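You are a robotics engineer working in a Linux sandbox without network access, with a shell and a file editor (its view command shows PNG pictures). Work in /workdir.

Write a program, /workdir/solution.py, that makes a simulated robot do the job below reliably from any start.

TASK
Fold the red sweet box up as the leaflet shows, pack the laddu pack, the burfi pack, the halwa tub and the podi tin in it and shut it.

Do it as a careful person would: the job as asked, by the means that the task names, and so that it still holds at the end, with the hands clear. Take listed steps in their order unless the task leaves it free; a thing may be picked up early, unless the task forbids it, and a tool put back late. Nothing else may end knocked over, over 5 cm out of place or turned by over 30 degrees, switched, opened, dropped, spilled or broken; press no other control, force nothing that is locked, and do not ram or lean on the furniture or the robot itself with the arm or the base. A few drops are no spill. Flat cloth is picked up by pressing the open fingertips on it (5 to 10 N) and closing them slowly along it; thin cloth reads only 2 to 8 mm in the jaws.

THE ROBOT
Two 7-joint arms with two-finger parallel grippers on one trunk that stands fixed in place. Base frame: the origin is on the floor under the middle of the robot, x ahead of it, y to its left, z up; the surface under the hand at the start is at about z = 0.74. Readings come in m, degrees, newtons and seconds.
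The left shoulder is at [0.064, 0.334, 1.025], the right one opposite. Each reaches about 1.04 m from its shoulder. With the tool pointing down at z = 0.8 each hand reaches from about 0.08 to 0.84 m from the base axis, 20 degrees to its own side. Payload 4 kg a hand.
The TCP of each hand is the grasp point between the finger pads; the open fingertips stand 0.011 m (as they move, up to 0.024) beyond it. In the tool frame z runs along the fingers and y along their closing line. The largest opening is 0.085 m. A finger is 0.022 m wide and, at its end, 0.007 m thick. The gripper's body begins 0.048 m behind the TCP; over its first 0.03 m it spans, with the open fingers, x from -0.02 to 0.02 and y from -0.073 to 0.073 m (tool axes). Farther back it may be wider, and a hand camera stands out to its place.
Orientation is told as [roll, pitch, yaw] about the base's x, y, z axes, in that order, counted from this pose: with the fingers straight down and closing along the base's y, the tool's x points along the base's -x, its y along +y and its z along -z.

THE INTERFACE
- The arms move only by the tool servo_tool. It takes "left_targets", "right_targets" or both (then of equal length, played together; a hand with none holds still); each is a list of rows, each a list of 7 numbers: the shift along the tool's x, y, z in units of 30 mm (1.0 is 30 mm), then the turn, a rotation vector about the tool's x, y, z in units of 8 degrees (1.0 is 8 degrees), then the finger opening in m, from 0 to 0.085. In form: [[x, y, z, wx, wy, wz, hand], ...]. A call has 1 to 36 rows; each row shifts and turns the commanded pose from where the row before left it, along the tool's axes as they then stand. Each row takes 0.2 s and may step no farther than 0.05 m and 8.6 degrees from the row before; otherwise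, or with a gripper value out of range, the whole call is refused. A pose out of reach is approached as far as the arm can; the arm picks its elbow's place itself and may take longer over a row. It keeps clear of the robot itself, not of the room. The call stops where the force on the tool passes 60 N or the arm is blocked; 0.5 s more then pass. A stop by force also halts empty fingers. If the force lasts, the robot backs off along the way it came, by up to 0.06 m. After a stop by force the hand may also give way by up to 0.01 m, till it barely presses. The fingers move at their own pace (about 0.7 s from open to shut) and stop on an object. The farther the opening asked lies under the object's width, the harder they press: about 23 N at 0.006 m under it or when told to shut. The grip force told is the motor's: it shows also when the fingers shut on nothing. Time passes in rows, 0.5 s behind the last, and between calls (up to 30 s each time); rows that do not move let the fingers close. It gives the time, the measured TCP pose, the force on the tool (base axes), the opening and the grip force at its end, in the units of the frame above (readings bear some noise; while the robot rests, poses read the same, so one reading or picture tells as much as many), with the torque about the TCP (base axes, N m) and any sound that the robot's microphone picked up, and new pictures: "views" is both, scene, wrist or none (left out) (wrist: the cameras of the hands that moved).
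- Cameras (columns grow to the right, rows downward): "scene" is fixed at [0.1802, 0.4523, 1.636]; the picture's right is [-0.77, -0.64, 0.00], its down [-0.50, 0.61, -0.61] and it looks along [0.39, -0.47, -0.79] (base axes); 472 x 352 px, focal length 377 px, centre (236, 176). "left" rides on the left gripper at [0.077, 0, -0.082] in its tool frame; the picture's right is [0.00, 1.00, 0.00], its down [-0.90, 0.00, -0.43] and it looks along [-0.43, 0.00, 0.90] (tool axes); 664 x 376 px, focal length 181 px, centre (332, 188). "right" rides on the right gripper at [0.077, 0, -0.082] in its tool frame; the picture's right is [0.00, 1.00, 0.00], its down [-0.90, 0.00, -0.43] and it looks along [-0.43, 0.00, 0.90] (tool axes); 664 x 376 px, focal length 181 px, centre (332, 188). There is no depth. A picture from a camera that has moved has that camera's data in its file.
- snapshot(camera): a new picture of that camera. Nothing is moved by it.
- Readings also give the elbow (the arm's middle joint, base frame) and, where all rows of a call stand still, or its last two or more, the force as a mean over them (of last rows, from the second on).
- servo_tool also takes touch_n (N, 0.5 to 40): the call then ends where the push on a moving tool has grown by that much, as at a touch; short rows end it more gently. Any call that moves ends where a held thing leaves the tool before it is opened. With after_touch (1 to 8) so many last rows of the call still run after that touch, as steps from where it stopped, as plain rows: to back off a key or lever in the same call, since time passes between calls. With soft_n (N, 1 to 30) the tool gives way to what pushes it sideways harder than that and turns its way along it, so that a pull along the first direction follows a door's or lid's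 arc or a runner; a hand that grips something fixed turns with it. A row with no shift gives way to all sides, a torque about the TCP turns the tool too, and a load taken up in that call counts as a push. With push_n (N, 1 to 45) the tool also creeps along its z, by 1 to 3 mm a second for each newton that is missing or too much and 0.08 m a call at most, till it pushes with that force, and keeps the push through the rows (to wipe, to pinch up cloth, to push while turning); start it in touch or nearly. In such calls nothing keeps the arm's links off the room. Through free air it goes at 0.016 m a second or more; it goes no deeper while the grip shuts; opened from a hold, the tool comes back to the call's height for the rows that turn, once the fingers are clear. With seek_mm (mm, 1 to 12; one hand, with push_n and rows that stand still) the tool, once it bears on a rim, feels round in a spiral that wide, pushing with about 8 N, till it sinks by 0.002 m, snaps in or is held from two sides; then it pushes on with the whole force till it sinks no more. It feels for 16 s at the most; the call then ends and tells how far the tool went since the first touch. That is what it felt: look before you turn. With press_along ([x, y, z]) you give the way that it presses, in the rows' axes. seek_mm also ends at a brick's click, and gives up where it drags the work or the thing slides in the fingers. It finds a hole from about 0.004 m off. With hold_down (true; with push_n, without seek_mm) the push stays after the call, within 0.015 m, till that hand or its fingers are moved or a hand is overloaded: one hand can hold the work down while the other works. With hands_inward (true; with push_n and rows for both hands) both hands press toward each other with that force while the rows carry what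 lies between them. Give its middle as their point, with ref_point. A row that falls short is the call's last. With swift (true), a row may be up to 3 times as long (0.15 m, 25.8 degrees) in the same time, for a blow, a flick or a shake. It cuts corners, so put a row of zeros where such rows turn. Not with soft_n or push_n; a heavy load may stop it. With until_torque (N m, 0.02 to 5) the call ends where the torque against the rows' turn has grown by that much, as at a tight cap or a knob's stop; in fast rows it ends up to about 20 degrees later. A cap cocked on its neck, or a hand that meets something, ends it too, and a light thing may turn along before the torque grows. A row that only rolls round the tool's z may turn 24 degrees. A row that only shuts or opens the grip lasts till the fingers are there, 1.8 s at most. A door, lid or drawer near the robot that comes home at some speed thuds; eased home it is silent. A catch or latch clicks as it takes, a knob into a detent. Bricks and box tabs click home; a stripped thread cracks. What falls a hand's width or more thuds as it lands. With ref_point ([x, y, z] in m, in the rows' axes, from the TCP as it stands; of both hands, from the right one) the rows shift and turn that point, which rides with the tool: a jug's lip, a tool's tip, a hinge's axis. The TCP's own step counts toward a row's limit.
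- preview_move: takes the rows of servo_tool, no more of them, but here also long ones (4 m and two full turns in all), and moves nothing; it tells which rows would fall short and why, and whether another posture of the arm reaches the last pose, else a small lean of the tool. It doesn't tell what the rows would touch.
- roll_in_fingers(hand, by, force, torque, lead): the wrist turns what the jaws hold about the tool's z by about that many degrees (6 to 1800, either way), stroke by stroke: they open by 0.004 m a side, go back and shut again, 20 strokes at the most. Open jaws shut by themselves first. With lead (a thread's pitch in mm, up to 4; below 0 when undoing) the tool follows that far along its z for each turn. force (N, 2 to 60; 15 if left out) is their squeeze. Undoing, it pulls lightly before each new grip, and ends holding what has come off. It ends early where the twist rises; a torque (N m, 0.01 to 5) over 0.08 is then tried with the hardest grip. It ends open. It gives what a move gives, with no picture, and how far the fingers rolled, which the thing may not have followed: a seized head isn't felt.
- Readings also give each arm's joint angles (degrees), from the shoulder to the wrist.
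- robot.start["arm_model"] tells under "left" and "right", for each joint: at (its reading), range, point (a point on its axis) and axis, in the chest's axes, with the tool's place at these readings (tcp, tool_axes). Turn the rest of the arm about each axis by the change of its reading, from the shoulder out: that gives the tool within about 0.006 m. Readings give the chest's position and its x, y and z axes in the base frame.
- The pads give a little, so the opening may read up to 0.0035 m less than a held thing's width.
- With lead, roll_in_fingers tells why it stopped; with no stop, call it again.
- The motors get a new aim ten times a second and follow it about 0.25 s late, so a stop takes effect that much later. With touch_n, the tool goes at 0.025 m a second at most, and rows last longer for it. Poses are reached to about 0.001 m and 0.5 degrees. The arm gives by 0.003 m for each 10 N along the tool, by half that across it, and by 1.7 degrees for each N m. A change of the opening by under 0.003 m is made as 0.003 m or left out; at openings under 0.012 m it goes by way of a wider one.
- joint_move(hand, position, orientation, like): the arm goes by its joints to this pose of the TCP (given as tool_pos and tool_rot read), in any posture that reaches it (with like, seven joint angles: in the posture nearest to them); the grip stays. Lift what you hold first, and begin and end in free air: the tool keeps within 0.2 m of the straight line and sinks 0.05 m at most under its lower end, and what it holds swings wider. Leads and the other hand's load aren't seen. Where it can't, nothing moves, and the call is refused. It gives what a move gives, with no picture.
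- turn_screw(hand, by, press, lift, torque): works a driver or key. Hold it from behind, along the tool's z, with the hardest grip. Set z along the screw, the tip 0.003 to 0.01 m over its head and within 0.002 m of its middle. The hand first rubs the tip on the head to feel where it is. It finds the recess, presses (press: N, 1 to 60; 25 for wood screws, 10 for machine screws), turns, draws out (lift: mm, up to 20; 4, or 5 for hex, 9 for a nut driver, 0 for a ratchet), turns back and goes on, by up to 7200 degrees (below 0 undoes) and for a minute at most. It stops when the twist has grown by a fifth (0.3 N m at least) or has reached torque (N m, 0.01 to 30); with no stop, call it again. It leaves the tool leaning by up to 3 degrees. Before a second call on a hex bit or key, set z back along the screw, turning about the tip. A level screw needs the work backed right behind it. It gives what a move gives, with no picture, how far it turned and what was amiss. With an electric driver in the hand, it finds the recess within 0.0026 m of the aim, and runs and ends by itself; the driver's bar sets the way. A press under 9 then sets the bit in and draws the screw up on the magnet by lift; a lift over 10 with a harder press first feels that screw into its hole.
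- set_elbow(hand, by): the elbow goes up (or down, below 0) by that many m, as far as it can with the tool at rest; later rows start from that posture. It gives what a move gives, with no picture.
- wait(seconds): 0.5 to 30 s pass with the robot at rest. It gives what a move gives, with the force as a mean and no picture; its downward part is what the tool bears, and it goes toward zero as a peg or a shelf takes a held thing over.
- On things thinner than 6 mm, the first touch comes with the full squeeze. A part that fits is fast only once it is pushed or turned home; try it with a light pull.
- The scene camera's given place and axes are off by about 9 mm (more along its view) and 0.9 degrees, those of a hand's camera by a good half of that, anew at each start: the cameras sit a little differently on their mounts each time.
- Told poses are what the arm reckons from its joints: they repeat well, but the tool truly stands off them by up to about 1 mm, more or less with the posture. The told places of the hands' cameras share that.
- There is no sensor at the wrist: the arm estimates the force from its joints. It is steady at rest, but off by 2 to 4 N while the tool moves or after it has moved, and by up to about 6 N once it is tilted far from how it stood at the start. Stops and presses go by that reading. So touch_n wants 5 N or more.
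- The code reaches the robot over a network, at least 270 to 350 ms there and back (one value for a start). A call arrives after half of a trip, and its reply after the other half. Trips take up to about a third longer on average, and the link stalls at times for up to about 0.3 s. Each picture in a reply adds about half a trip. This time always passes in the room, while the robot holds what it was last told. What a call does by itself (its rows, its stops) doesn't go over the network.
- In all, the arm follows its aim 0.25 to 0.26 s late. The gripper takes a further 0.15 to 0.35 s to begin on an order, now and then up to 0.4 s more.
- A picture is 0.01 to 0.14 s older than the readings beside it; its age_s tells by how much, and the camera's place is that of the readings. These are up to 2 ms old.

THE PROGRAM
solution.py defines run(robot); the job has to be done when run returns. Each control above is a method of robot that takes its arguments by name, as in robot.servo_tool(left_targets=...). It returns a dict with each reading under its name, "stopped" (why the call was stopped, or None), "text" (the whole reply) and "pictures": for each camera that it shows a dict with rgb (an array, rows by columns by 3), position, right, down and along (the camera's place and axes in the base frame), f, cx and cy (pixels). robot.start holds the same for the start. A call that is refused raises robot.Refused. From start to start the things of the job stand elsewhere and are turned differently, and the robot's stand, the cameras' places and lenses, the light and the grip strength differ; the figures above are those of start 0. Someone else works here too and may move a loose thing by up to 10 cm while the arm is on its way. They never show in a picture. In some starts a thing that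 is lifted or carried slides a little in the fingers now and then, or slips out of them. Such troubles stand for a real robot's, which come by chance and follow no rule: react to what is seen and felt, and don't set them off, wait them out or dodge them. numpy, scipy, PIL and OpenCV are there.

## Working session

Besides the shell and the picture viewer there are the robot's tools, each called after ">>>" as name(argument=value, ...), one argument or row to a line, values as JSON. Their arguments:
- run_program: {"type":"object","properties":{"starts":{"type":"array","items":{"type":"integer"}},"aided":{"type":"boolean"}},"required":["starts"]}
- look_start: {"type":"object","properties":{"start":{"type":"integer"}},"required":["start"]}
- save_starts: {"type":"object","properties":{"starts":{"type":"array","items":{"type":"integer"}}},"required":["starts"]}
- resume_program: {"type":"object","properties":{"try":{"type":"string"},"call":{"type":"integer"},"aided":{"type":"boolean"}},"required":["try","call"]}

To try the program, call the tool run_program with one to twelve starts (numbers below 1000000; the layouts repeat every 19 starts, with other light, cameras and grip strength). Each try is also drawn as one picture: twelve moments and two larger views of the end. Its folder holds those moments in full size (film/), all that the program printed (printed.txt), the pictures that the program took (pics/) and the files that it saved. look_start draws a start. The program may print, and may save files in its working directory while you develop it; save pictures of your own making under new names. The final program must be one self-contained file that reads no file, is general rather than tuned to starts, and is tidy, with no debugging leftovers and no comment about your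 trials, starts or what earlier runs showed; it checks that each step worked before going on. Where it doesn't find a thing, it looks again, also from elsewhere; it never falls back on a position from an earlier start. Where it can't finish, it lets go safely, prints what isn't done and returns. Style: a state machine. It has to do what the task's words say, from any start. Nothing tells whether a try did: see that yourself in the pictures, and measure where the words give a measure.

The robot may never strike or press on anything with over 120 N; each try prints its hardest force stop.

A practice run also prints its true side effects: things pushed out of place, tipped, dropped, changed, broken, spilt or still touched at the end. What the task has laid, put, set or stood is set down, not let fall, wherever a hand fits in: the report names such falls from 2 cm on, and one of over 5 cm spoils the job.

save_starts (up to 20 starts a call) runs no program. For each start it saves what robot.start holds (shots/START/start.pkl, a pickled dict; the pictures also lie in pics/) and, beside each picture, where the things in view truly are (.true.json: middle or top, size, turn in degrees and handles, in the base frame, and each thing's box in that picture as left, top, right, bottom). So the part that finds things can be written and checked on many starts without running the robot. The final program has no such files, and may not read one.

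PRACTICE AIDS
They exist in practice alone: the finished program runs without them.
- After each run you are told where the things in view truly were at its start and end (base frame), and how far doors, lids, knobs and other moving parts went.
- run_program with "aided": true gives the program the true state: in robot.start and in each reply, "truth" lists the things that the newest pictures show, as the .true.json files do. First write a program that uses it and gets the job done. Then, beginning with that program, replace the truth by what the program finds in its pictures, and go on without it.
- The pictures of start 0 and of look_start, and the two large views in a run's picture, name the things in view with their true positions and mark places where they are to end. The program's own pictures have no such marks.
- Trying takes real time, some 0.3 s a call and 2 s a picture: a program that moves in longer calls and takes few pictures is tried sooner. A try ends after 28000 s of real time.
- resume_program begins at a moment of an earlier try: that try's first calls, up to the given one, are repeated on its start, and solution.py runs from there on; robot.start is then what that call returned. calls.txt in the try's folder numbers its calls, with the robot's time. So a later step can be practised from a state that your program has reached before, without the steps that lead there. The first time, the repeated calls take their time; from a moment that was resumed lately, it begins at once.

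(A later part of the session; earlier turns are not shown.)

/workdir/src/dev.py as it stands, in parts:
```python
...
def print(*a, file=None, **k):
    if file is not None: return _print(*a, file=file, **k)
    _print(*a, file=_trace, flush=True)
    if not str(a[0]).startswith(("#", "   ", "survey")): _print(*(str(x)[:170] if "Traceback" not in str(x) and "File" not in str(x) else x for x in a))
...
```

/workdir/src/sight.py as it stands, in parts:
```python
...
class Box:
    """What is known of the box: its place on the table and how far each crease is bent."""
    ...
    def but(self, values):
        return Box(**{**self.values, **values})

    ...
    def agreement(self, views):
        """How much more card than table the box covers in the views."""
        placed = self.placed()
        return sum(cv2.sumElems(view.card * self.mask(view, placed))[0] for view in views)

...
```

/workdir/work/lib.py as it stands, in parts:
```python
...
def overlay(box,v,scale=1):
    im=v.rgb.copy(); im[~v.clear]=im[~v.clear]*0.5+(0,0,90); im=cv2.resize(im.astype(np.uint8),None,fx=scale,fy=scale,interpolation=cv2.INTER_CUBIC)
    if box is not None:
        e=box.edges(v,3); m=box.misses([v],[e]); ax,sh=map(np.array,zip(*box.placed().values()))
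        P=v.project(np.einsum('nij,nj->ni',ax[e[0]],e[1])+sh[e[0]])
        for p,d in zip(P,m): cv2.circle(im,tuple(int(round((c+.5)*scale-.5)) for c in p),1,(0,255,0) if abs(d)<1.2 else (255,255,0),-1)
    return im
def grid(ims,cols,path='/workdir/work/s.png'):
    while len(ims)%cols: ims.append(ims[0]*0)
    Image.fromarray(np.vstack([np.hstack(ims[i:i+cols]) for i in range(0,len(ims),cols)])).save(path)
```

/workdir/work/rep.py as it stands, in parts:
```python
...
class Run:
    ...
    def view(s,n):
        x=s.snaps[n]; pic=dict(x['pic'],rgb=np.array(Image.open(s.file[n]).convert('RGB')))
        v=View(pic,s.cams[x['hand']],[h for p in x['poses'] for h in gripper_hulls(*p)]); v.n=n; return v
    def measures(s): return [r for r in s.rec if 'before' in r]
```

```bash
cd /workdir; cat work/rep.py; cat work/vis.py; cat runs/053_start12/trace.txt; cat runs/053_start14/trace.txt
```

```text
exec(open('/workdir/work/lib.py').read())
import os
class Run:
    def __init__(s,name):
        s.d=f'/workdir/runs/{name}'; D=pickle.load(open(s.d+'/data.pkl','rb')); s.rec=D['records']; s.snaps={x['n']:x for x in D['snaps']}
        files=sorted((f for f in glob.glob(s.d+'/pics/*.png') if not os.path.basename(f).startswith('000_')),key=lambda f:int(os.path.basename(f).split('_')[0]))
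        assert len(files)==len(s.snaps),(len(files),len(s.snaps))
        s.file=dict(zip(sorted(s.snaps),files)); s.cams={h:Camera() for h in HANDS}
        for h in HANDS: s.cams[h].mount=s.rec[-1]['mounts'][h]
    def view(s,n):
        x=s.snaps[n]; pic=dict(x['pic'],rgb=np.array(Image.open(s.file[n]).convert('RGB')))
        v=View(pic,s.cams[x['hand']],[h for p in x['poses'] for h in gripper_hulls(*p)]); v.n=n; return v
    def measures(s): return [r for r in s.rec if 'before' in r]
exec(open('/workdir/work/rep.py').read())
def short(n): return "".join(w[0] for w in n.split()).upper() if " " in n else n
E={}; shares=[]
for name in sys.argv[1:]:
    R=Run(name); rec=R.rec
    for i,r in enumerate(rec):
        if 'before' not in r or 'x' not in r['true'] or not r['ok']: continue
        V=[R.view(n) for n in r['views']]; b=Box(**r['before']); g=r['guesses']; locked=b.locked(); cre=[]
        if abs(b['x']-r['true']['x'])>12: b=b.but({k:r['after'][k] for k in Box.POSE})
        if g is not None:
            b=b.likeliest(V,g); cre=[n for n in PANELS if "ear" not in n and n not in locked and (b[n]>0 or b["back"]>0 and n in("lid","tuck"))]
        f,sh=b.fit(V,cre); shares.append(sh)
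        st=('L' if 'front' in locked else 'W' if b['front']>50 else 'F')+('i' if g is not None else 'c')
        for k,v in r['true'].items():
            if k in Box.POSE or k in cre and 'top' not in k and 'inner' not in k: E.setdefault(st,{}).setdefault(short(k),[]).append(wrap(f[k]-v))
        if g is not None and f['front']>50:
            for h in HANDS:
                for e in (h+' front ear',h+' back ear'):
                    if f[h+' outer']<30 and e in r['true']:
                        a=f.trace_ear(V,e)
                        if abs(a-r['true'][e])>9: print(name,r['task'][:18],e,a,r['true'][e])
for st,d in sorted(E.items()): print(st,' '.join('%s %.1f±%.1f(%.0f)'%(k,np.mean(v),np.std(v),max(v,key=abs)) for k,v in d.items()))
print('share min',np.sort(shares)[:6].round(2).tolist())
survey box 423 231 0.2 true [425. 230.   0.] edge 240.0 tray -10.0 leaf [690, 690, 700, 710, 715] {'first': (348, 245), 'back': (348, 245), 'open': (460, 245), 'far': (525, 120), 'near': (440, 120)}
   sweets [[-1.0, 0.0], [-1.0, 0.0], [-3.0, 2.0], [-2.0, 0.0]] [array([-1.9,  0.2,  2.9,  0. ,  0.1, -0.1]), array([1.3, 5.4, 1.5, 0.2, 0.1, 0.5])]
#26 83s move the box: x=361 y=244 
#51 131s raise the lid: y=241 lid=24 
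      VISION tuck 0/6
#77 191s start the front crease: x=320 front=31 lid=34 tuck=6 
      VISION tuck 0/6
#90 212s move the box: x=348 y=247 
#113 262s lift the back wall: y=244 back=35 lid=39 tuck=-3 
#131 312s stand the back wall up: back=79 lid=-13 
#144 360s move the box: x=450 yaw=3 back=74 
#166 430s stand the front wall up: y=250 front=81 
#197 524s fold the right ears in: front=78 RFE=82 RBE=81 
#227 614s fold the left ears in: LFE=80 LBE=81 
#274 741s roll the right wall over: x=454 front=88 back=91 LFE=74 RFE=90 RBE=90 RO=90 RT=93 RI=86 
#295 781s move the box: x=524 y=120 yaw=0 LBE=78 
Setback in 'roll the left wall over and latch it': the wall did not come up.
#325 870s roll the left wall over : LO=10 LT=7 LI=36 
Setback in 'roll the left wall over and latch it': the wall did not come up.
#348 942s roll the left wall over : back=88 
Setback in 'roll the left wall over and latch it': the wall did not come up.
#372 1015s roll the left wall over :  
Setback in 'roll the left wall over and latch it': the wall did not come up.
#394 1086s roll the left wall over : y=117 
Setback in 'roll the left wall over and latch it': the wall did not come up.
#417 1157s roll the left wall over :  
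Setback in 'roll the left wall over and latch it': the wall did not come up.
      VISION LI 28/38
#441 1230s roll the left wall over : LI=38 
Giving up: could not roll the left wall over and latch it. Not done: roll the left wall over and latch it, fold the right wing in, fold the left wing in, fold the tuck flap, pack the laddu pack, pack the burfi pack, pack the halwa tub, pack the podi tin, shut the lid.
wall 1503 s, calls 441
survey box 364 194 -27.1 true [362. 194. -27.] edge 190.0 tray -5.0 leaf [850, 705, 675, 650, 625] {'first': (325, 250), 'back': (325, 250), 'open': (460, 250), 'far': (527, 125), 'near': (440, 125)}
   sweets [[1.0, 2.0], [1.0, 1.0], [0.0, 4.0], [-0.0, 2.0]] [array([-2.3,  2.2,  3.4, -0. , -0. , -0.4]), array([ -3.8,   2.2, -11.9,   0.3,   0.3,   0.3])]
#28 84s move the box: x=309 y=279 yaw=-27 
#40 104s move the box: x=287 y=288 
#55 137s move the box: y=265 yaw=-3 
#69 159s move the box: x=322 y=253 
#99 213s raise the lid: lid=23 
      VISION tuck 0/8
#125 272s start the front crease: x=274 y=256 front=28 lid=36 tuck=8 
      VISION tuck 0/8
#139 295s move the box: x=321 y=252 lid=33 
#162 348s lift the back wall: back=33 lid=40 tuck=-2 
#180 398s stand the back wall up: y=248 back=78 lid=-13 
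#193 447s move the box: x=445 back=73 
#212 514s stand the front wall up: y=253 front=82 
#242 606s fold the right ears in: front=78 RFE=80 RBE=82 
#274 703s fold the left ears in: LFE=81 LBE=81 
#323 826s roll the right wall over: x=450 front=88 back=91 LFE=75 LBE=78 RFE=90 RBE=90 RO=90 RT=93 RI=86 
#342 864s move the box: x=526 y=123 yaw=0 
      VISION LI 66/49
#395 1003s roll the left wall over : LBE=82 LO=51 LT=55 LI=49 
Setback in 'roll the left wall over and latch it': the left hand was stopped: stopped in row 2 (left hand): the force on the tool passed its limit at 60 N (the readings are from after the stop); the commanded pose is now the measured one.
#428 1098s roll the left wall over : x=533 y=118 LFE=86 LT=32 LI=74 
#470 1212s roll the left wall over : LFE=76 LI=79 
#502 1307s roll the left wall over : x=536 LFE=90 LBE=90 LO=90 LT=93 LI=86 
#523 1346s move the box: x=437 y=124 RT=90 RI=90 
#546 1420s fold the right wing in: RW=90 
#568 1480s fold the left wing in: LW=89 
      VISION tuck 39/66
#592 1536s fold the tuck flap: tuck=66 
      VISION tuck 40/69
#615 1592s fold the tuck flap: x=440 
      VISION tuck 39/69
#637 1646s fold the tuck flap: tuck=69 
      VISION tuck 39/69
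#659 1700s fold the tuck flap:  
      VISION tuck 40/69
#681 1754s fold the tuck flap:  
      VISION tuck 41/69
#703 1808s fold the tuck flap: x=443 
Giving up: could not fold the tuck flap. Not done: fold the tuck flap, pack the laddu pack, pack the burfi pack, pack the halwa tub, pack the podi tin, shut the lid.
wall 2268 s, calls 703
```

View /workdir/runs/053_start12/film.png

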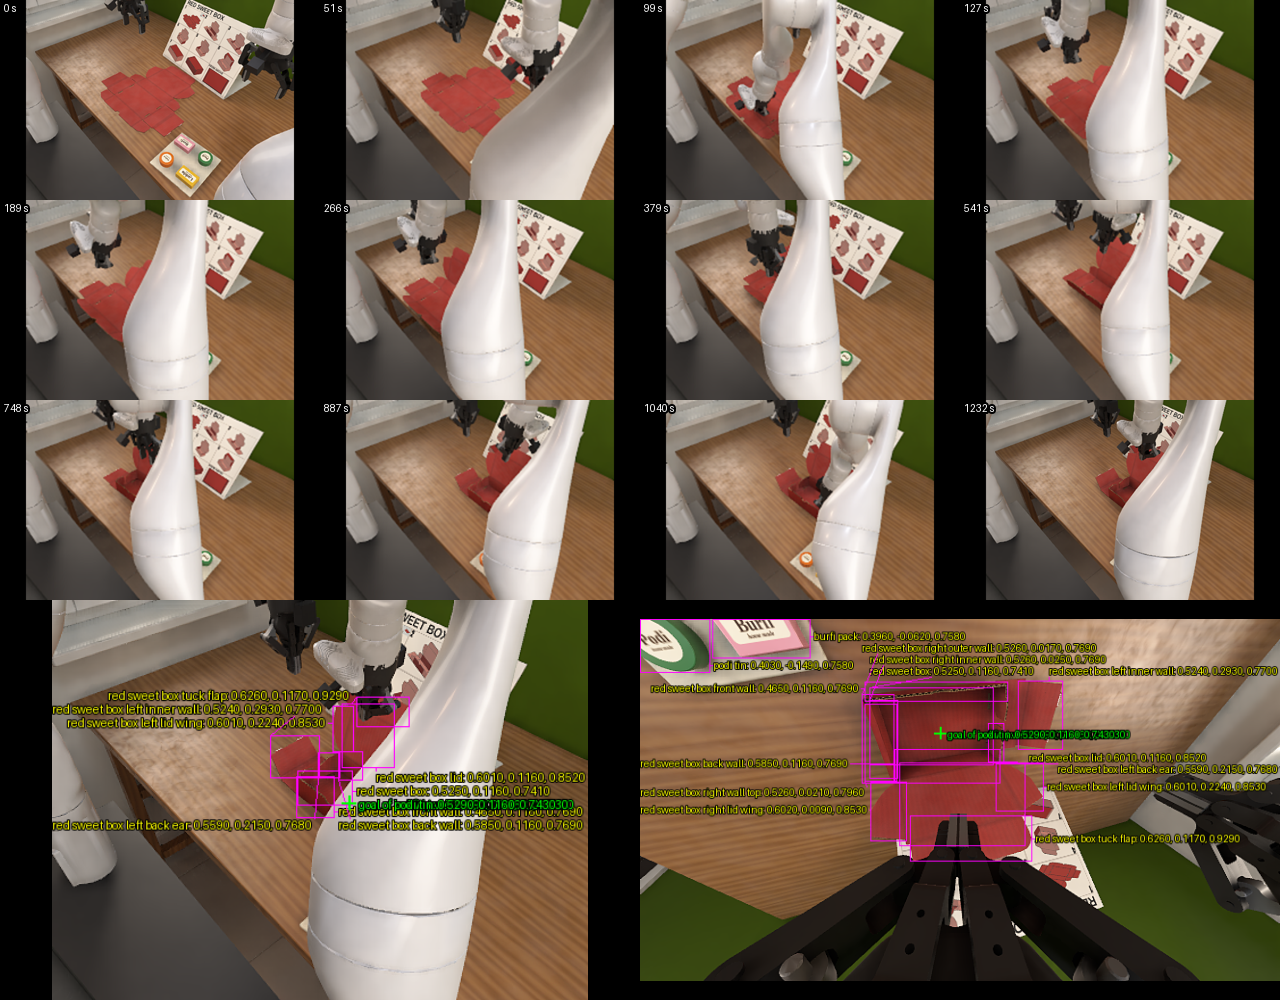

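```bash
cd /workdir; awk '$1>=295 && $1<=350' runs/053_start12/log.txt | cut -c1-200; cat work/lib.py
```

```text
295 781 snap right views<views_over_box<inspect
296 796 r hover<alight<hold<hold_base<fold_side [ -7.5 -44.7 238.9] g0.0 F [ 0 -1  2]  
297 799 r hover<alight<hold<hold_base<fold_side [ -9.1 -45.7  76.3] g0.0 F [-1  0 -1]  
298 800 r _correct<hover<alight<hold<hold_base<fold_side [ -8.2 -44.7  75.2] g0.0 F [ 1 -1  2]  
299 804 r feel<alight<hold<hold_base<fold_side [ -7.9 -44.8   6.1] g0.0 F [-1 -1  2]  touch
300 807 r press<hold<hold_base<fold_side [ -7.4 -44.1   5.5] g0.0 F [-7 -2 29]  
301 807 snap left views<check_unmoved<hold<hold_base<fold_side
302 807 snap right views<check_unmoved<hold<hold_base<fold_side
303 814 l roll_side<fold_side [ -0.2 229.8 240.1] g0.0 F [-3  2  1]  
304 816 l feel_edge<roll_side<fold_side [  0.2 227.6  60.1] g0.0 F [-3  1  0]  
305 818 l feel_edge<roll_side<fold_side [  0.5 227.8   8.2] g0.0 F [-1  0  0]  
306 819 l feel<feel_edge<roll_side<fold_side [ -0.  227.8   0. ] g0.0 F [-2  1  1]  touch
307 820 l feel_edge<roll_side<fold_side [  0.2 228.4   0.3] g0.0 F [-1  1  0]  
308 822 l feel<feel_edge<roll_side<fold_side [  0.5 218.1   0.8] g0.0 F [-1  3  0]  touch
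309 826 l roll_side<fold_side [  0.5 195.4  44.5] g0.0 F [-3  7  4]  
310 831 r roll_side<fold_side [ -7.3 -45.8   5.5] g0.0 F [-6 -2 29]  
311 832 l roll_side<fold_side [ -0.5 212.9  35.8] g0.0 F [-1  3 -2]  
312 834 l roll_side<fold_side [ -0.3 228.9   2.5] g0.0 F [-3  1  0]  
313 841 l roll_side<fold_side [10.1 69.9 80. ] g0.0 F [0 2 1]  
314 841 snap left views<roll_side<fold_side
315 841 snap right views<roll_side<fold_side
316 845 l withdraw<let_go [ 10.6  69.9 240.5] g0.0 F [-2  1 -1]  
317 847 r withdraw<let_go [ -7.5 -48.  220.7] g0.0 F [ 0  0 -1]  
318 848 r _correct<withdraw<let_go [ -7.1 -45.9 239.5] g0.0 F [ 0  3 -1]  
319 854 l stand_back<views_over_box<inspect [  0.8 165.3 240.3] g0.0 F [-1  1  1]  
320 864 r views_over_box<inspect [  45.3 -105.   240. ] g0.0 F [0 1 1]  
321 864 snap right views<views_over_box<inspect
322 868 r views_over_box<inspect [ -5.1 -30.  239.3] g0.0 F [ 0 -2  1]  
323 870 r views_over_box<inspect [ -4.9 -30.4 239.9] g0.0 F [-1  0  1]  
324 870 snap left views<views_over_box<inspect
325 870 snap right views<views_over_box<inspect
326 874 l _correct<stand_back<fold_side [  1.6 164.8 240. ] g0.0 F [0 2 1]  
327 887 r hover<alight<hold<hold_base<fold_side [ -8.  -45.3 239.7] g0.0 F [1 1 1]  
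328 889 r hover<alight<hold<hold_base<fold_side [ -7.4 -44.5  75. ] g0.0 F [-1  0  2]  
329 893 r feel<alight<hold<hold_base<fold_side [ -7.4 -44.8   6.1] g0.0 F [ 2 -1  3]  touch
330 895 r press<hold<hold_base<fold_side [ -6.9 -44.    5.6] g0.0 F [-5 -4 30]  
331 895 snap left views<check_unmoved<hold<hold_base<fold_side
332 895 snap right views<check_unmoved<hold<hold_base<fold_side
333 902 l roll_side<fold_side [ -0.7 230.4 240.6] g0.0 F [0 1 0]  
334 906 l roll_side<fold_side [ -0.  230.    2.1] g0.0 F [-2  1  1]  
335 912 l roll_side<fold_side [11.2 70.1 77.6] g0.0 F [-1  1  1]  
336 912 snap left views<roll_side<fold_side
337 912 snap right views<roll_side<fold_side
338 916 l withdraw<let_go [ 12.4  69.4 237.2] g0.0 F [-2  2 -1]  
339 917 l _correct<withdraw<let_go [ 10.5  69.6 240.2] g0.0 F [-1  2 -1]  
340 920 r withdraw<let_go [ -6.6 -47.4 221.8] g0.0 F [ 1  1 -1]  
341 921 r _correct<withdraw<let_go [ -6.6 -45.  239.5] g0.0 F [1 0 1]  
342 926 l stand_back<views_over_box<inspect [  1.5 164.5 240.2] g0.0 F [-1  1  1]  
343 936 r views_over_box<inspect [  43.9 -105.8  239.5] g0.0 F [ 0 -1  0]  
344 936 snap right views<views_over_box<inspect
345 940 r views_over_box<inspect [ -5.4 -30.1 240.5] g0.0 F [ 0 -1  1]  
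346 942 r views_over_box<inspect [ -5.  -29.8 239.4] g0.0 F [ 0  0 -1]  
347 942 snap left views<views_over_box<inspect
348 942 snap right views<views_over_box<inspect
349 958 r hover<alight<hold<hold_base<fold_side [ -7.8 -45.  239.6] g0.0 F [1 3 1]  
350 960 r hover<alight<hold<hold_base<fold_side [ -8.5 -45.6  75.4] g0.0 F [-1 -1  0]  
import sys, json, glob, pickle, time
exec(''.join(open(f'/workdir/src/{n}.py').read() for n in ('core','model','sight')))
np.set_printoptions(precision=1, suppress=True, linewidth=200)
from PIL import Image
def truth(s):
    T={}
    for f in glob.glob(f'/workdir/shots/{s}/pics/*.true.json'):
        d=json.load(open(f))
        for t in (d if isinstance(d,list) else d.get('things',[])): T[t['name']]=t
    return T
def pose_of(r,h):
    return 1000*vec(*r[h+'_tool_pos']), Rotation.from_euler('xyz',r[h+'_tool_rot'],degrees=True).as_matrix()@TOOL_DOWN
def hulls_of(r): return [x for h in HANDS for x in gripper_hulls(*pose_of(r,h),min(85,1000*r[h+'_opening']))]
def overlay(box,v,scale=1):
    im=v.rgb.copy(); im[~v.clear]=im[~v.clear]*0.5+(0,0,90); im=cv2.resize(im.astype(np.uint8),None,fx=scale,fy=scale,interpolation=cv2.INTER_CUBIC)
    if box is not None:
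        e=box.edges(v,3); m=box.misses([v],[e]); ax,sh=map(np.array,zip(*box.placed().values()))
        P=v.project(np.einsum('nij,nj->ni',ax[e[0]],e[1])+sh[e[0]])
        for p,d in zip(P,m): cv2.circle(im,tuple(int(round((c+.5)*scale-.5)) for c in p),1,(0,255,0) if abs(d)<1.2 else (255,255,0),-1)
    return im
def grid(ims,cols,path='/workdir/work/s.png'):
    while len(ims)%cols: ims.append(ims[0]*0)
    Image.fromarray(np.vstack([np.hstack(ims[i:i+cols]) for i in range(0,len(ims),cols)])).save(path)
```

```bash
cd /workdir; for r in runs/052_* runs/053_*; do echo $r; grep -E "roll_side<fold_side" $r/log.txt | grep -v snap | grep -vE "_correct|feel|withdraw" | awk '{$2="";print}' | cut -c1-110; done 2>/dev/null | head -150
```

```text
runs/052_start0
277  r roll_side<fold_side [ -0.6 -230.4 240.7] g0.0 F [ 0 -1 1]
283  r roll_side<fold_side [ 0.7 -196.2 44.1] g0.0 F [-1 -8 6]
284  r roll_side<fold_side [ 0.8 -195.9 44.3] g0.0 F [-1 -7 6]
285  r roll_side<fold_side [ 0.5 -212.3 36.1] g0.0 F [1 0 0]
286  r roll_side<fold_side [ 0.4 -229.5 3. ] g0.0 F [0 0 2]
287  r roll_side<fold_side [ 11.3 -69.4 79. ] g0.0 F [ 0 -3 1]
290  r roll_side<fold_side [ 29.7 -85.6 56.2] g55.7 F [-2 0 6]
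342  l roll_side<fold_side [ -0.5 230.4 239.7] g0.0 F [-1 -2 -2]
347  l roll_side<fold_side [ 0.2 195.6 44.8] g0.0 F [-1 8 3]
348  r roll_side<fold_side [ -8.1 -45. 5.6] g0.0 F [-8 -6 30]
349  l roll_side<fold_side [ -0.5 212. 35.8] g0.0 F [-2 -2 -1]
350  l roll_side<fold_side [ 1.6 229.4 4. ] g0.0 F [-2 0 -1]
352  l roll_side<fold_side [ 9.3 69.3 79.3] g0.0 F [-1 1 1]
355  l roll_side<fold_side [28.1 86.3 55.3] g55.7 F [-2 -2 2]
runs/052_start14
254  r roll_side<fold_side [ -0.3 -230.3 240.7] g0.0 F [0 0 0]
259  r roll_side<fold_side [ 1.8 -196.1 44.3] g0.0 F [ 0 -7 3]
260  r roll_side<fold_side [ 1.8 -195.7 44.6] g0.0 F [ 1 -6 3]
261  r roll_side<fold_side [ 0.1 -212.9 36.6] g0.0 F [ 0 0 -1]
262  r roll_side<fold_side [ -0.1 -229.7 3. ] g0.0 F [ 1 -1 1]
263  r roll_side<fold_side [ 10.9 -69.9 79.8] g0.0 F [ 1 -2 1]
283  r roll_side<fold_side [ 0.1 -230.8 240.4] g0.0 F [0 2 0]
289  r roll_side<fold_side [ 0.5 -196.1 43.1] g0.0 F [ 1 -2 0]
290  r roll_side<fold_side [ 0.4 -196. 43.1] g0.0 F [ 2 -3 0]
291  r roll_side<fold_side [ -0.4 -212.8 35.9] g0.0 F [1 0 0]
292  r roll_side<fold_side [ 0.3 -230.3 3.1] g0.0 F [ 0 -1 1]
293  r roll_side<fold_side [ 10.2 -69.6 78.9] g0.0 F [ 3 -1 0]
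315  r roll_side<fold_side [ -0.2 -230.2 240.1] g0.0 F [1 0 0]
320  r roll_side<fold_side [ 0.2 -196.3 43.3] g0.0 F [-2 -3 0]
321  r roll_side<fold_side [ 0.2 -196.4 43.2] g0.0 F [-2 -3 0]
322  r roll_side<fold_side [ -0.1 -213.4 37. ] g0.0 F [2 0 0]
323  r roll_side<fold_side [ -0.3 -230.4 3.1] g0.0 F [1 0 1]
324  r roll_side<fold_side [ 10.3 -69.6 80.8] g0.0 F [ 3 -3 0]
345  r roll_side<fold_side [ -0.6 -230.3 240. ] g0.0 F [ 2 -2 2]
346  r roll_side<fold_side [ 0.9 -231. 2.2] g0.0 F [1 1 2]
348  r roll_side<fold_side [ 10.1 -69.7 80.5] g0.0 F [ 0 -1 0]
369  r roll_side<fold_side [ -0.6 -230.8 240. ] g0.0 F [-1 0 3]
370  r roll_side<fold_side [ 1. -230.1 2.6] g0.0 F [ 0 -1 -1]
371  r roll_side<fold_side [ 11. -69.1 79.3] g0.0 F [ 1 -1 1]
393  r roll_side<fold_side [ -0.1 -230.2 239.7] g0.0 F [-1 0 0]
394  r roll_side<fold_side [ -0.8 -229.5 2.7] g0.0 F [-2 -1 1]
395  r roll_side<fold_side [ 9.3 -69.3 78.1] g0.0 F [ 2 -2 0]
runs/052_start15
294  r roll_side<fold_side [ -0.1 -230.3 240.1] g0.0 F [-2 0 2]
300  r roll_side<fold_side [ 0.1 -196.4 43.6] g0.0 F [-5 -5 7]
301  r roll_side<fold_side [ 0.2 -196.1 43.8] g0.0 F [-4 -5 7]
302  r roll_side<fold_side [ 0.3 -212.3 35.7] g0.0 F [-3 2 2]
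303  r roll_side<fold_side [ -0.3 -229.7 2.7] g0.0 F [-3 1 1]
304  r roll_side<fold_side [ 11.1 -69.6 79.8] g0.0 F [-2 -1 2]
307  r roll_side<fold_side [ 30.1 -86.6 56.6] g55.8 F [ 0 -1 3]
361  l roll_side<fold_side [ -0.5 230.1 240. ] g0.0 F [-2 1 2]
366  l roll_side<fold_side [ 0.2 196.5 44.3] g0.0 F [-5 7 6]
367  r roll_side<fold_side [ -6.4 -44.8 5. ] g0.0 F [-7 -2 30]
368  l roll_side<fold_side [ 0.7 212.7 35.1] g0.0 F [-3 0 2]
369  l roll_side<fold_side [ -0.1 230. 2.6] g0.0 F [-2 1 1]
370  l roll_side<fold_side [11.1 69.9 79. ] g0.0 F [-2 1 3]
373  l roll_side<fold_side [30.1 86.8 55.7] g55.8 F [-2 1 2]
runs/052_start17
282  r roll_side<fold_side [ 0.3 -230.4 240.6] g0.0 F [ 2 1 -1]
304  r roll_side<fold_side [ 0.1 -229.3 239.9] g0.0 F [2 1 0]
326  r roll_side<fold_side [ 0.1 -229.1 240.1] g0.0 F [2 0 1]
349  r roll_side<fold_side [ -0.3 -230.2 240. ] g0.0 F [ 3 1 -1]
374  r roll_side<fold_side [ 0.1 -230.3 240.1] g0.0 F [3 1 0]
396  r roll_side<fold_side [ -0.2 -229.9 240.1] g0.0 F [3 0 1]
runs/052_start5
272  r roll_side<fold_side [ -0.2 -230.5 240.2] g0.0 F [-1 1 0]
278  r roll_side<fold_side [ 0.1 -192.8 42. ] g0.0 F [0 2 0]
279  r roll_side<fold_side [ 0.1 -192.9 41.9] g0.0 F [-1 2 -1]
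280  r roll_side<fold_side [ -0.6 -215.5 33.8] g0.0 F [-1 2 0]
281  r roll_side<fold_side [ -0.8 -232.7 0.9] g0.0 F [0 1 2]
283  r roll_side<fold_side [ 11.3 -70. 78.4] g0.0 F [-1 3 1]
303  r roll_side<fold_side [ -0.4 -230.3 240.2] g0.0 F [ 0 2 -1]
308  r roll_side<fold_side [ 0.4 -195.9 44.9] g0.0 F [-1 -3 4]
309  r roll_side<fold_side [ 0.4 -195.5 45.2] g0.0 F [-1 -3 4]
310  r roll_side<fold_side [ -0.4 -212.6 36.3] g0.0 F [-2 3 0]
311  r roll_side<fold_side [ -0.2 -230. 3. ] g0.0 F [-1 1 0]
312  r roll_side<fold_side [ 10.1 -69.3 80.1] g0.0 F [1 2 0]
337  r roll_side<fold_side [ 0.1 -230.5 239.9] g0.0 F [-1 1 0]
338  r roll_side<fold_side [ -0.1 -230.1 2.8] g0.0 F [-1 2 0]
339  r roll_side<fold_side [ 10.7 -69.1 78.6] g0.0 F [1 1 0]
360  r roll_side<fold_side [ -0.1 -230.6 239.8] g0.0 F [ 0 1 -1]
361  r roll_side<fold_side [ -0. -230.2 2.4] g0.0 F [-1 2 0]
362  r roll_side<fold_side [ 11. -69.3 78.4] g0.0 F [ 0 3 -1]
382  r roll_side<fold_side [ -0.6 -230. 240.1] g0.0 F [-2 1 0]
383  r roll_side<fold_side [ 0.7 -230.9 2.6] g0.0 F [ 0 1 -1]
384  r roll_side<fold_side [ 11.9 -70.2 78. ] g0.0 F [0 2 1]
405  r roll_side<fold_side [ -0.1 -230.2 240.5] g0.0 F [-1 3 0]
406  r roll_side<fold_side [ -0.3 -229.4 3. ] g0.0 F [-1 2 0]
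407  r roll_side<fold_side [ 10.4 -68.9 78.2] g0.0 F [-1 2 2]
runs/052_start8
280  r roll_side<fold_side [ -0.3 -230.1 240.2] g0.0 F [0 0 0]
285  r roll_side<fold_side [ 1.3 -192.5 41.9] g0.0 F [ 0 0 -1]
286  r roll_side<fold_side [ 1. -192.6 42.2] g0.0 F [0 0 0]
287  r roll_side<fold_side [ -0.7 -215.5 33.9] g0.0 F [0 0 1]
288  r roll_side<fold_side [ -1. -233.1 1.3] g0.0 F [ 1 -1 0]
290  r roll_side<fold_side [ 10.8 -68.9 79.3] g0.0 F [ 1 -1 1]
310  r roll_side<fold_side [ -0.9 -230.2 240.8] g0.0 F [ 1 -1 0]
315  r roll_side<fold_side [ 0.3 -196.4 44.2] g0.0 F [-1 -7 4]
316  r roll_side<fold_side [ 0.4 -196. 44.4] g0.0 F [-1 -7 4]
317  r roll_side<fold_side [ 0.2 -212.4 36. ] g0.0 F [1 0 0]
318  r roll_side<fold_side [ 0.6 -229.8 3.4] g0.0 F [-1 0 1]
319  r roll_side<fold_side [ 11.2 -69.9 80.6] g0.0 F [ 0 -1 1]
322  r roll_side<fold_side [ 29.8 -86.3 57.2] g55.6 F [ 1 -1 3]
387  l roll_side<fold_side [ -0.6 229.8 240.2] g0.0 F [ 1 -1 0]
392  l roll_side<fold_side [ 0.5 197.5 44.1] g0.0 F [-2 7 3]
393  r roll_side<fold_side [ -6.6 -45.1 4.9] g0.0 F [-6 -4 30]
394  l roll_side<fold_side [ 0.3 212.2 35.7] g0.0 F [ 0 -1 -1]
395  l roll_side<fold_side [ -0. 229.2 3.1] g0.0 F [0 2 1]
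396  l roll_side<fold_side [10.4 70.7 80.7] g0.0 F [-1 2 0]
399  l roll_side<fold_side [29.2 86.2 56.6] g55.6 F [-2 -1 2]
runs/053_start1
280  r roll_side<fold_side [ -0.2 -230.8 239.9] g0.0 F [ 1 -1 1]
286  r roll_side<fold_side [ 0.9 -196.3 44.5] g0.0 F [-2 -8 3]
287  r roll_side<fold_side [ 0.9 -196.1 44.6] g0.0 F [-2 -8 3]
288  r roll_side<fold_side [ 1.4 -213.2 36.1] g0.0 F [ 1 -1 -2]
289  r roll_side<fold_side [ 1.3 -229.8 2.9] g0.0 F [1 0 2]
291  r roll_side<fold_side [ 10.2 -69. 79.8] g0.0 F [ 0 -2 1]
294  r roll_side<fold_side [ 28.6 -85.7 57.3] g55.2 F [-2 1 6]
346  l roll_side<fold_side [ -0.6 230.5 240.5] g0.0 F [-1 0 1]
353  l roll_side<fold_side [ 1.2 198.7 41.5] g0.0 F [-1 0 0]
354  r roll_side<fold_side [ -7.5 -49.1 5.3] g0.0 F [-5 -6 30]
355  l roll_side<fold_side [ -0.6 213.6 35.4] g0.0 F [-1 0 1]
356  l roll_side<fold_side [ -0.3 230.5 2.4] g0.0 F [1 0 2]
357  l roll_side<fold_side [10. 70.3 79. ] g0.0 F [ 0 1 -1]
377  l roll_side<fold_side [ -0.3 229.7 240.8] g0.0 F [ 0 -1 1]
383  l roll_side<fold_side [ -0.2 194.5 44. ] g0.0 F [-2 7 5]
384  r roll_side<fold_side [ -9.2 -47.7 5.4] g0.0 F [-6 -5 30]
385  l roll_side<fold_side [ 0.2 212.9 35.9] g0.0 F [ 1 -1 2]
386  l roll_side<fold_side [ 0.9 229.6 2.7] g0.0 F [0 1 1]
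387  l roll_side<fold_side [11.1 69.8 79.7] g0.0 F [-1 1 2]
390  l roll_side<fold_side [30. 86.4 55.8] g55.6 F [-2 0 4]
runs/053_start10
269  r roll_side<fold_side [ -0.4 -230.2 240.4] g0.0 F [0 1 0]
275  r roll_side<fold_side [ 0.4 -196.3 43.8] g0.0 F [-2 -7 4]
276  r roll_side<fold_side [ 0.5 -195.8 44.1] g0.0 F [-1 -6 4]
277  r roll_side<fold_side [ 0.3 -212.6 36.1] g0.0 F [1 0 0]
278  r roll_side<fold_side [ 0.6 -228.9 2.8] g0.0 F [-1 0 0]
279  r roll_side<fold_side [ 9.3 -69. 80. ] g0.0 F [-2 -2 1]
282  r roll_side<fold_side [ 29. -86. 57.1] g55.3 F [-2 0 1]
355  l roll_side<fold_side [ -0.2 230.1 240.2] g0.0 F [ 2 -1 0]
361  l roll_side<fold_side [ 0.2 196.4 45.1] g0.0 F [-1 7 4]
362  r roll_side<fold_side [ -8. -47.2 5.2] g0.0 F [-9 -6 31]
363  l roll_side<fold_side [ 0.4 212.6 35.8] g0.0 F [ 0 -1 1]
364  l roll_side<fold_side [ -0.3 230. 2.3] g0.0 F [0 0 1]
365  l roll_side<fold_side [10.5 69.6 80.4] g0.0 F [2 0 0]
368  l roll_side<fold_side [29.1 86.2 55.7] g55.3 F [2 0 0]
runs/053_start12
235  r roll_side<fold_side [ -0.3 -229.7 239.7] g0.0 F [-1 2 1]
241  r roll_side<fold_side [ 1. -197.1 44. ] g0.0 F [-1 -8 3]
```

```bash
cd /workdir; for r in runs/05[0-3]_*; do echo $r $(cat $r/trace.txt $r/printed.txt 2>/dev/null | grep -E "^#.*(left ears|roll the right|roll the left|move the box.*L[FB]E)" | sort -u -t'#' -k2 -n | sed -E 's/^#[0-9]+ [0-9]+s //; s/ wall over//; s/(x|y|yaw|R[A-Z]+|front|back)=-?[0-9]+ ?//g' | tr '\n' '|'); done
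```

```text
runs/050_start1
runs/050_start2
runs/050_start5
runs/051_start13 fold the left ears in: LFE=80 LBE=80 |roll the right: LFE=88 |move the box: LFE=84 |roll the left : LFE=90 LBE=90 LO=89 LT=93 LI=89 |
runs/051_start2 fold the left ears in: LFE=80 LBE=81 |roll the right: |roll the right: LFE=84 |roll the left : LFE=90 LBE=90 LO=88 LT=93 LI=88 |
runs/051_start6 fold the left ears in: LFE=81 LBE=82 |roll the right: LFE=85 LBE=79 |roll the left : LFE=90 LBE=90 LO=90 LT=93 LI=89 |
runs/052_start0 fold the left ears in: LFE=80 LBE=82 |roll the right: |roll the left : LFE=90 LBE=90 LO=90 LT=93 LI=86 |
runs/052_start14 fold the left ears in: LFE=80 LBE=82 |roll the right: |roll the right: |roll the right: |roll the right: |roll the right: |roll the right: |
runs/052_start15 fold the left ears in: LFE=81 LBE=82 |roll the right: LFE=78 LBE=78 |roll the left : LFE=90 LBE=90 LO=90 LT=93 LI=88 |
runs/052_start17 fold the left ears in: LFE=82 LBE=81 |roll the right: |roll the right: |roll the right: |roll the right: |roll the right: |roll the right: |
runs/052_start5 fold the left ears in: LFE=80 LBE=80 |roll the right: |roll the right: |roll the right: |roll the right: |roll the right: |roll the right: |
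runs/052_start8 fold the left ears in: LFE=81 LBE=81 |roll the right: |roll the right: |roll the left : LFE=90 LBE=90 LO=90 LT=93 LI=88 |
runs/053_start1 fold the left ears in: LFE=81 LBE=81 |roll the right: LFE=78 |roll the left : |roll the left : LFE=90 LBE=90 LO=90 LT=93 LI=88 |
runs/053_start10 fold the left ears in: LFE=81 LBE=80 |roll the right: |roll the left : LFE=90 LBE=90 LO=90 LT=93 LI=88 |
runs/053_start12 fold the left ears in: LFE=80 LBE=81 |roll the right: LFE=74 |move the box: LBE=78 |roll the left : LO=10 LT=7 LI=36 |roll the left : |roll the left : |roll the left : |roll the left : |roll the left : LI=38 |
runs/053_start14 fold the left ears in: LFE=81 LBE=81 |roll the right: LFE=75 LBE=78 |roll the left : LBE=82 LO=51 LT=55 LI=49 |roll the left : LFE=86 LT=32 LI=74 |roll the left : LFE=76 LI=79 |roll the left : LFE=90 LBE=90 LO=90 LT=93 LI=86 |
runs/053_start17 fold the left ears in: LFE=81 LBE=81 |roll the right: |roll the right: |roll the right: |roll the right: |roll the right: |roll the left : LFE=90 LBE=90 LO=90 LT=93 LI=88 |
runs/053_start18 fold the left ears in: LFE=82 LBE=82 |roll the right: |roll the right: |roll the left : LFE=90 LBE=90 LO=90 LT=93 LI=88 |
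runs/053_start3 fold the left ears in: LFE=80 LBE=82 |roll the right: LFE=76 |roll the left : LFE=90 LBE=90 LO=90 LT=93 LI=88 |
runs/053_start5 fold the left ears in: LFE=82 LBE=80 |roll the right: |roll the right: |roll the right: lid=-15 LFE=78 |roll the left : LFE=90 LBE=90 LO=90 LT=93 LI=88 |
runs/053_start7 fold the left ears in: LFE=82 LBE=80 |roll the right: LFE=79 |roll the left : LFE=90 LBE=90 LO=90 LT=93 LI=88 |
```

```bash
cd /workdir/work; cat > t1.py <<'E'
exec(open('/workdir/work/rep.py').read())
R=Run('053_start14')
r=[r for r in R.measures() if r['task'].startswith('fold the tuck') and r['guesses'] is not None][0]
V=[R.view(n) for n in r['views']]
b=Box(**r['after']); t=b.but({k:r['true'][k] for k in ('tuck','lid')})
print(r['after']['tuck'],r['after']['lid'],r['true']['tuck'],r['true']['lid'], r['before']['lid'])
for a in range(-6,120,8): print(a,[int(b.but({'tuck':a,'lid':r['before']['lid']}).agreement([v])) for v in V])
grid([overlay(x,v) for v in V for x in (b,t)],2)
E
python3 t1.py
```

```text
39.00752185376683 -13.428207250411184 66.4 -14.4 -14.986160961721327
-6 [10971, 2029, 17867]
2 [12407, 2029, 17874]
10 [14006, 2029, 17886]
18 [14032, 2029, 17905]
26 [14029, 2029, 17945]
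34 [14016, 2029, 17994]
42 [14022, 2029, 18051]
50 [14039, 2029, 17944]
58 [14070, 2029, 17734]
66 [14133, 2029, 17703]
74 [14196, 2029, 17672]
82 [14332, 2029, 17656]
90 [14307, 2029, 17653]
98 [14307, 2029, 17652]
106 [14337, 2029, 17659]
114 [14401, 2029, 17669]
```

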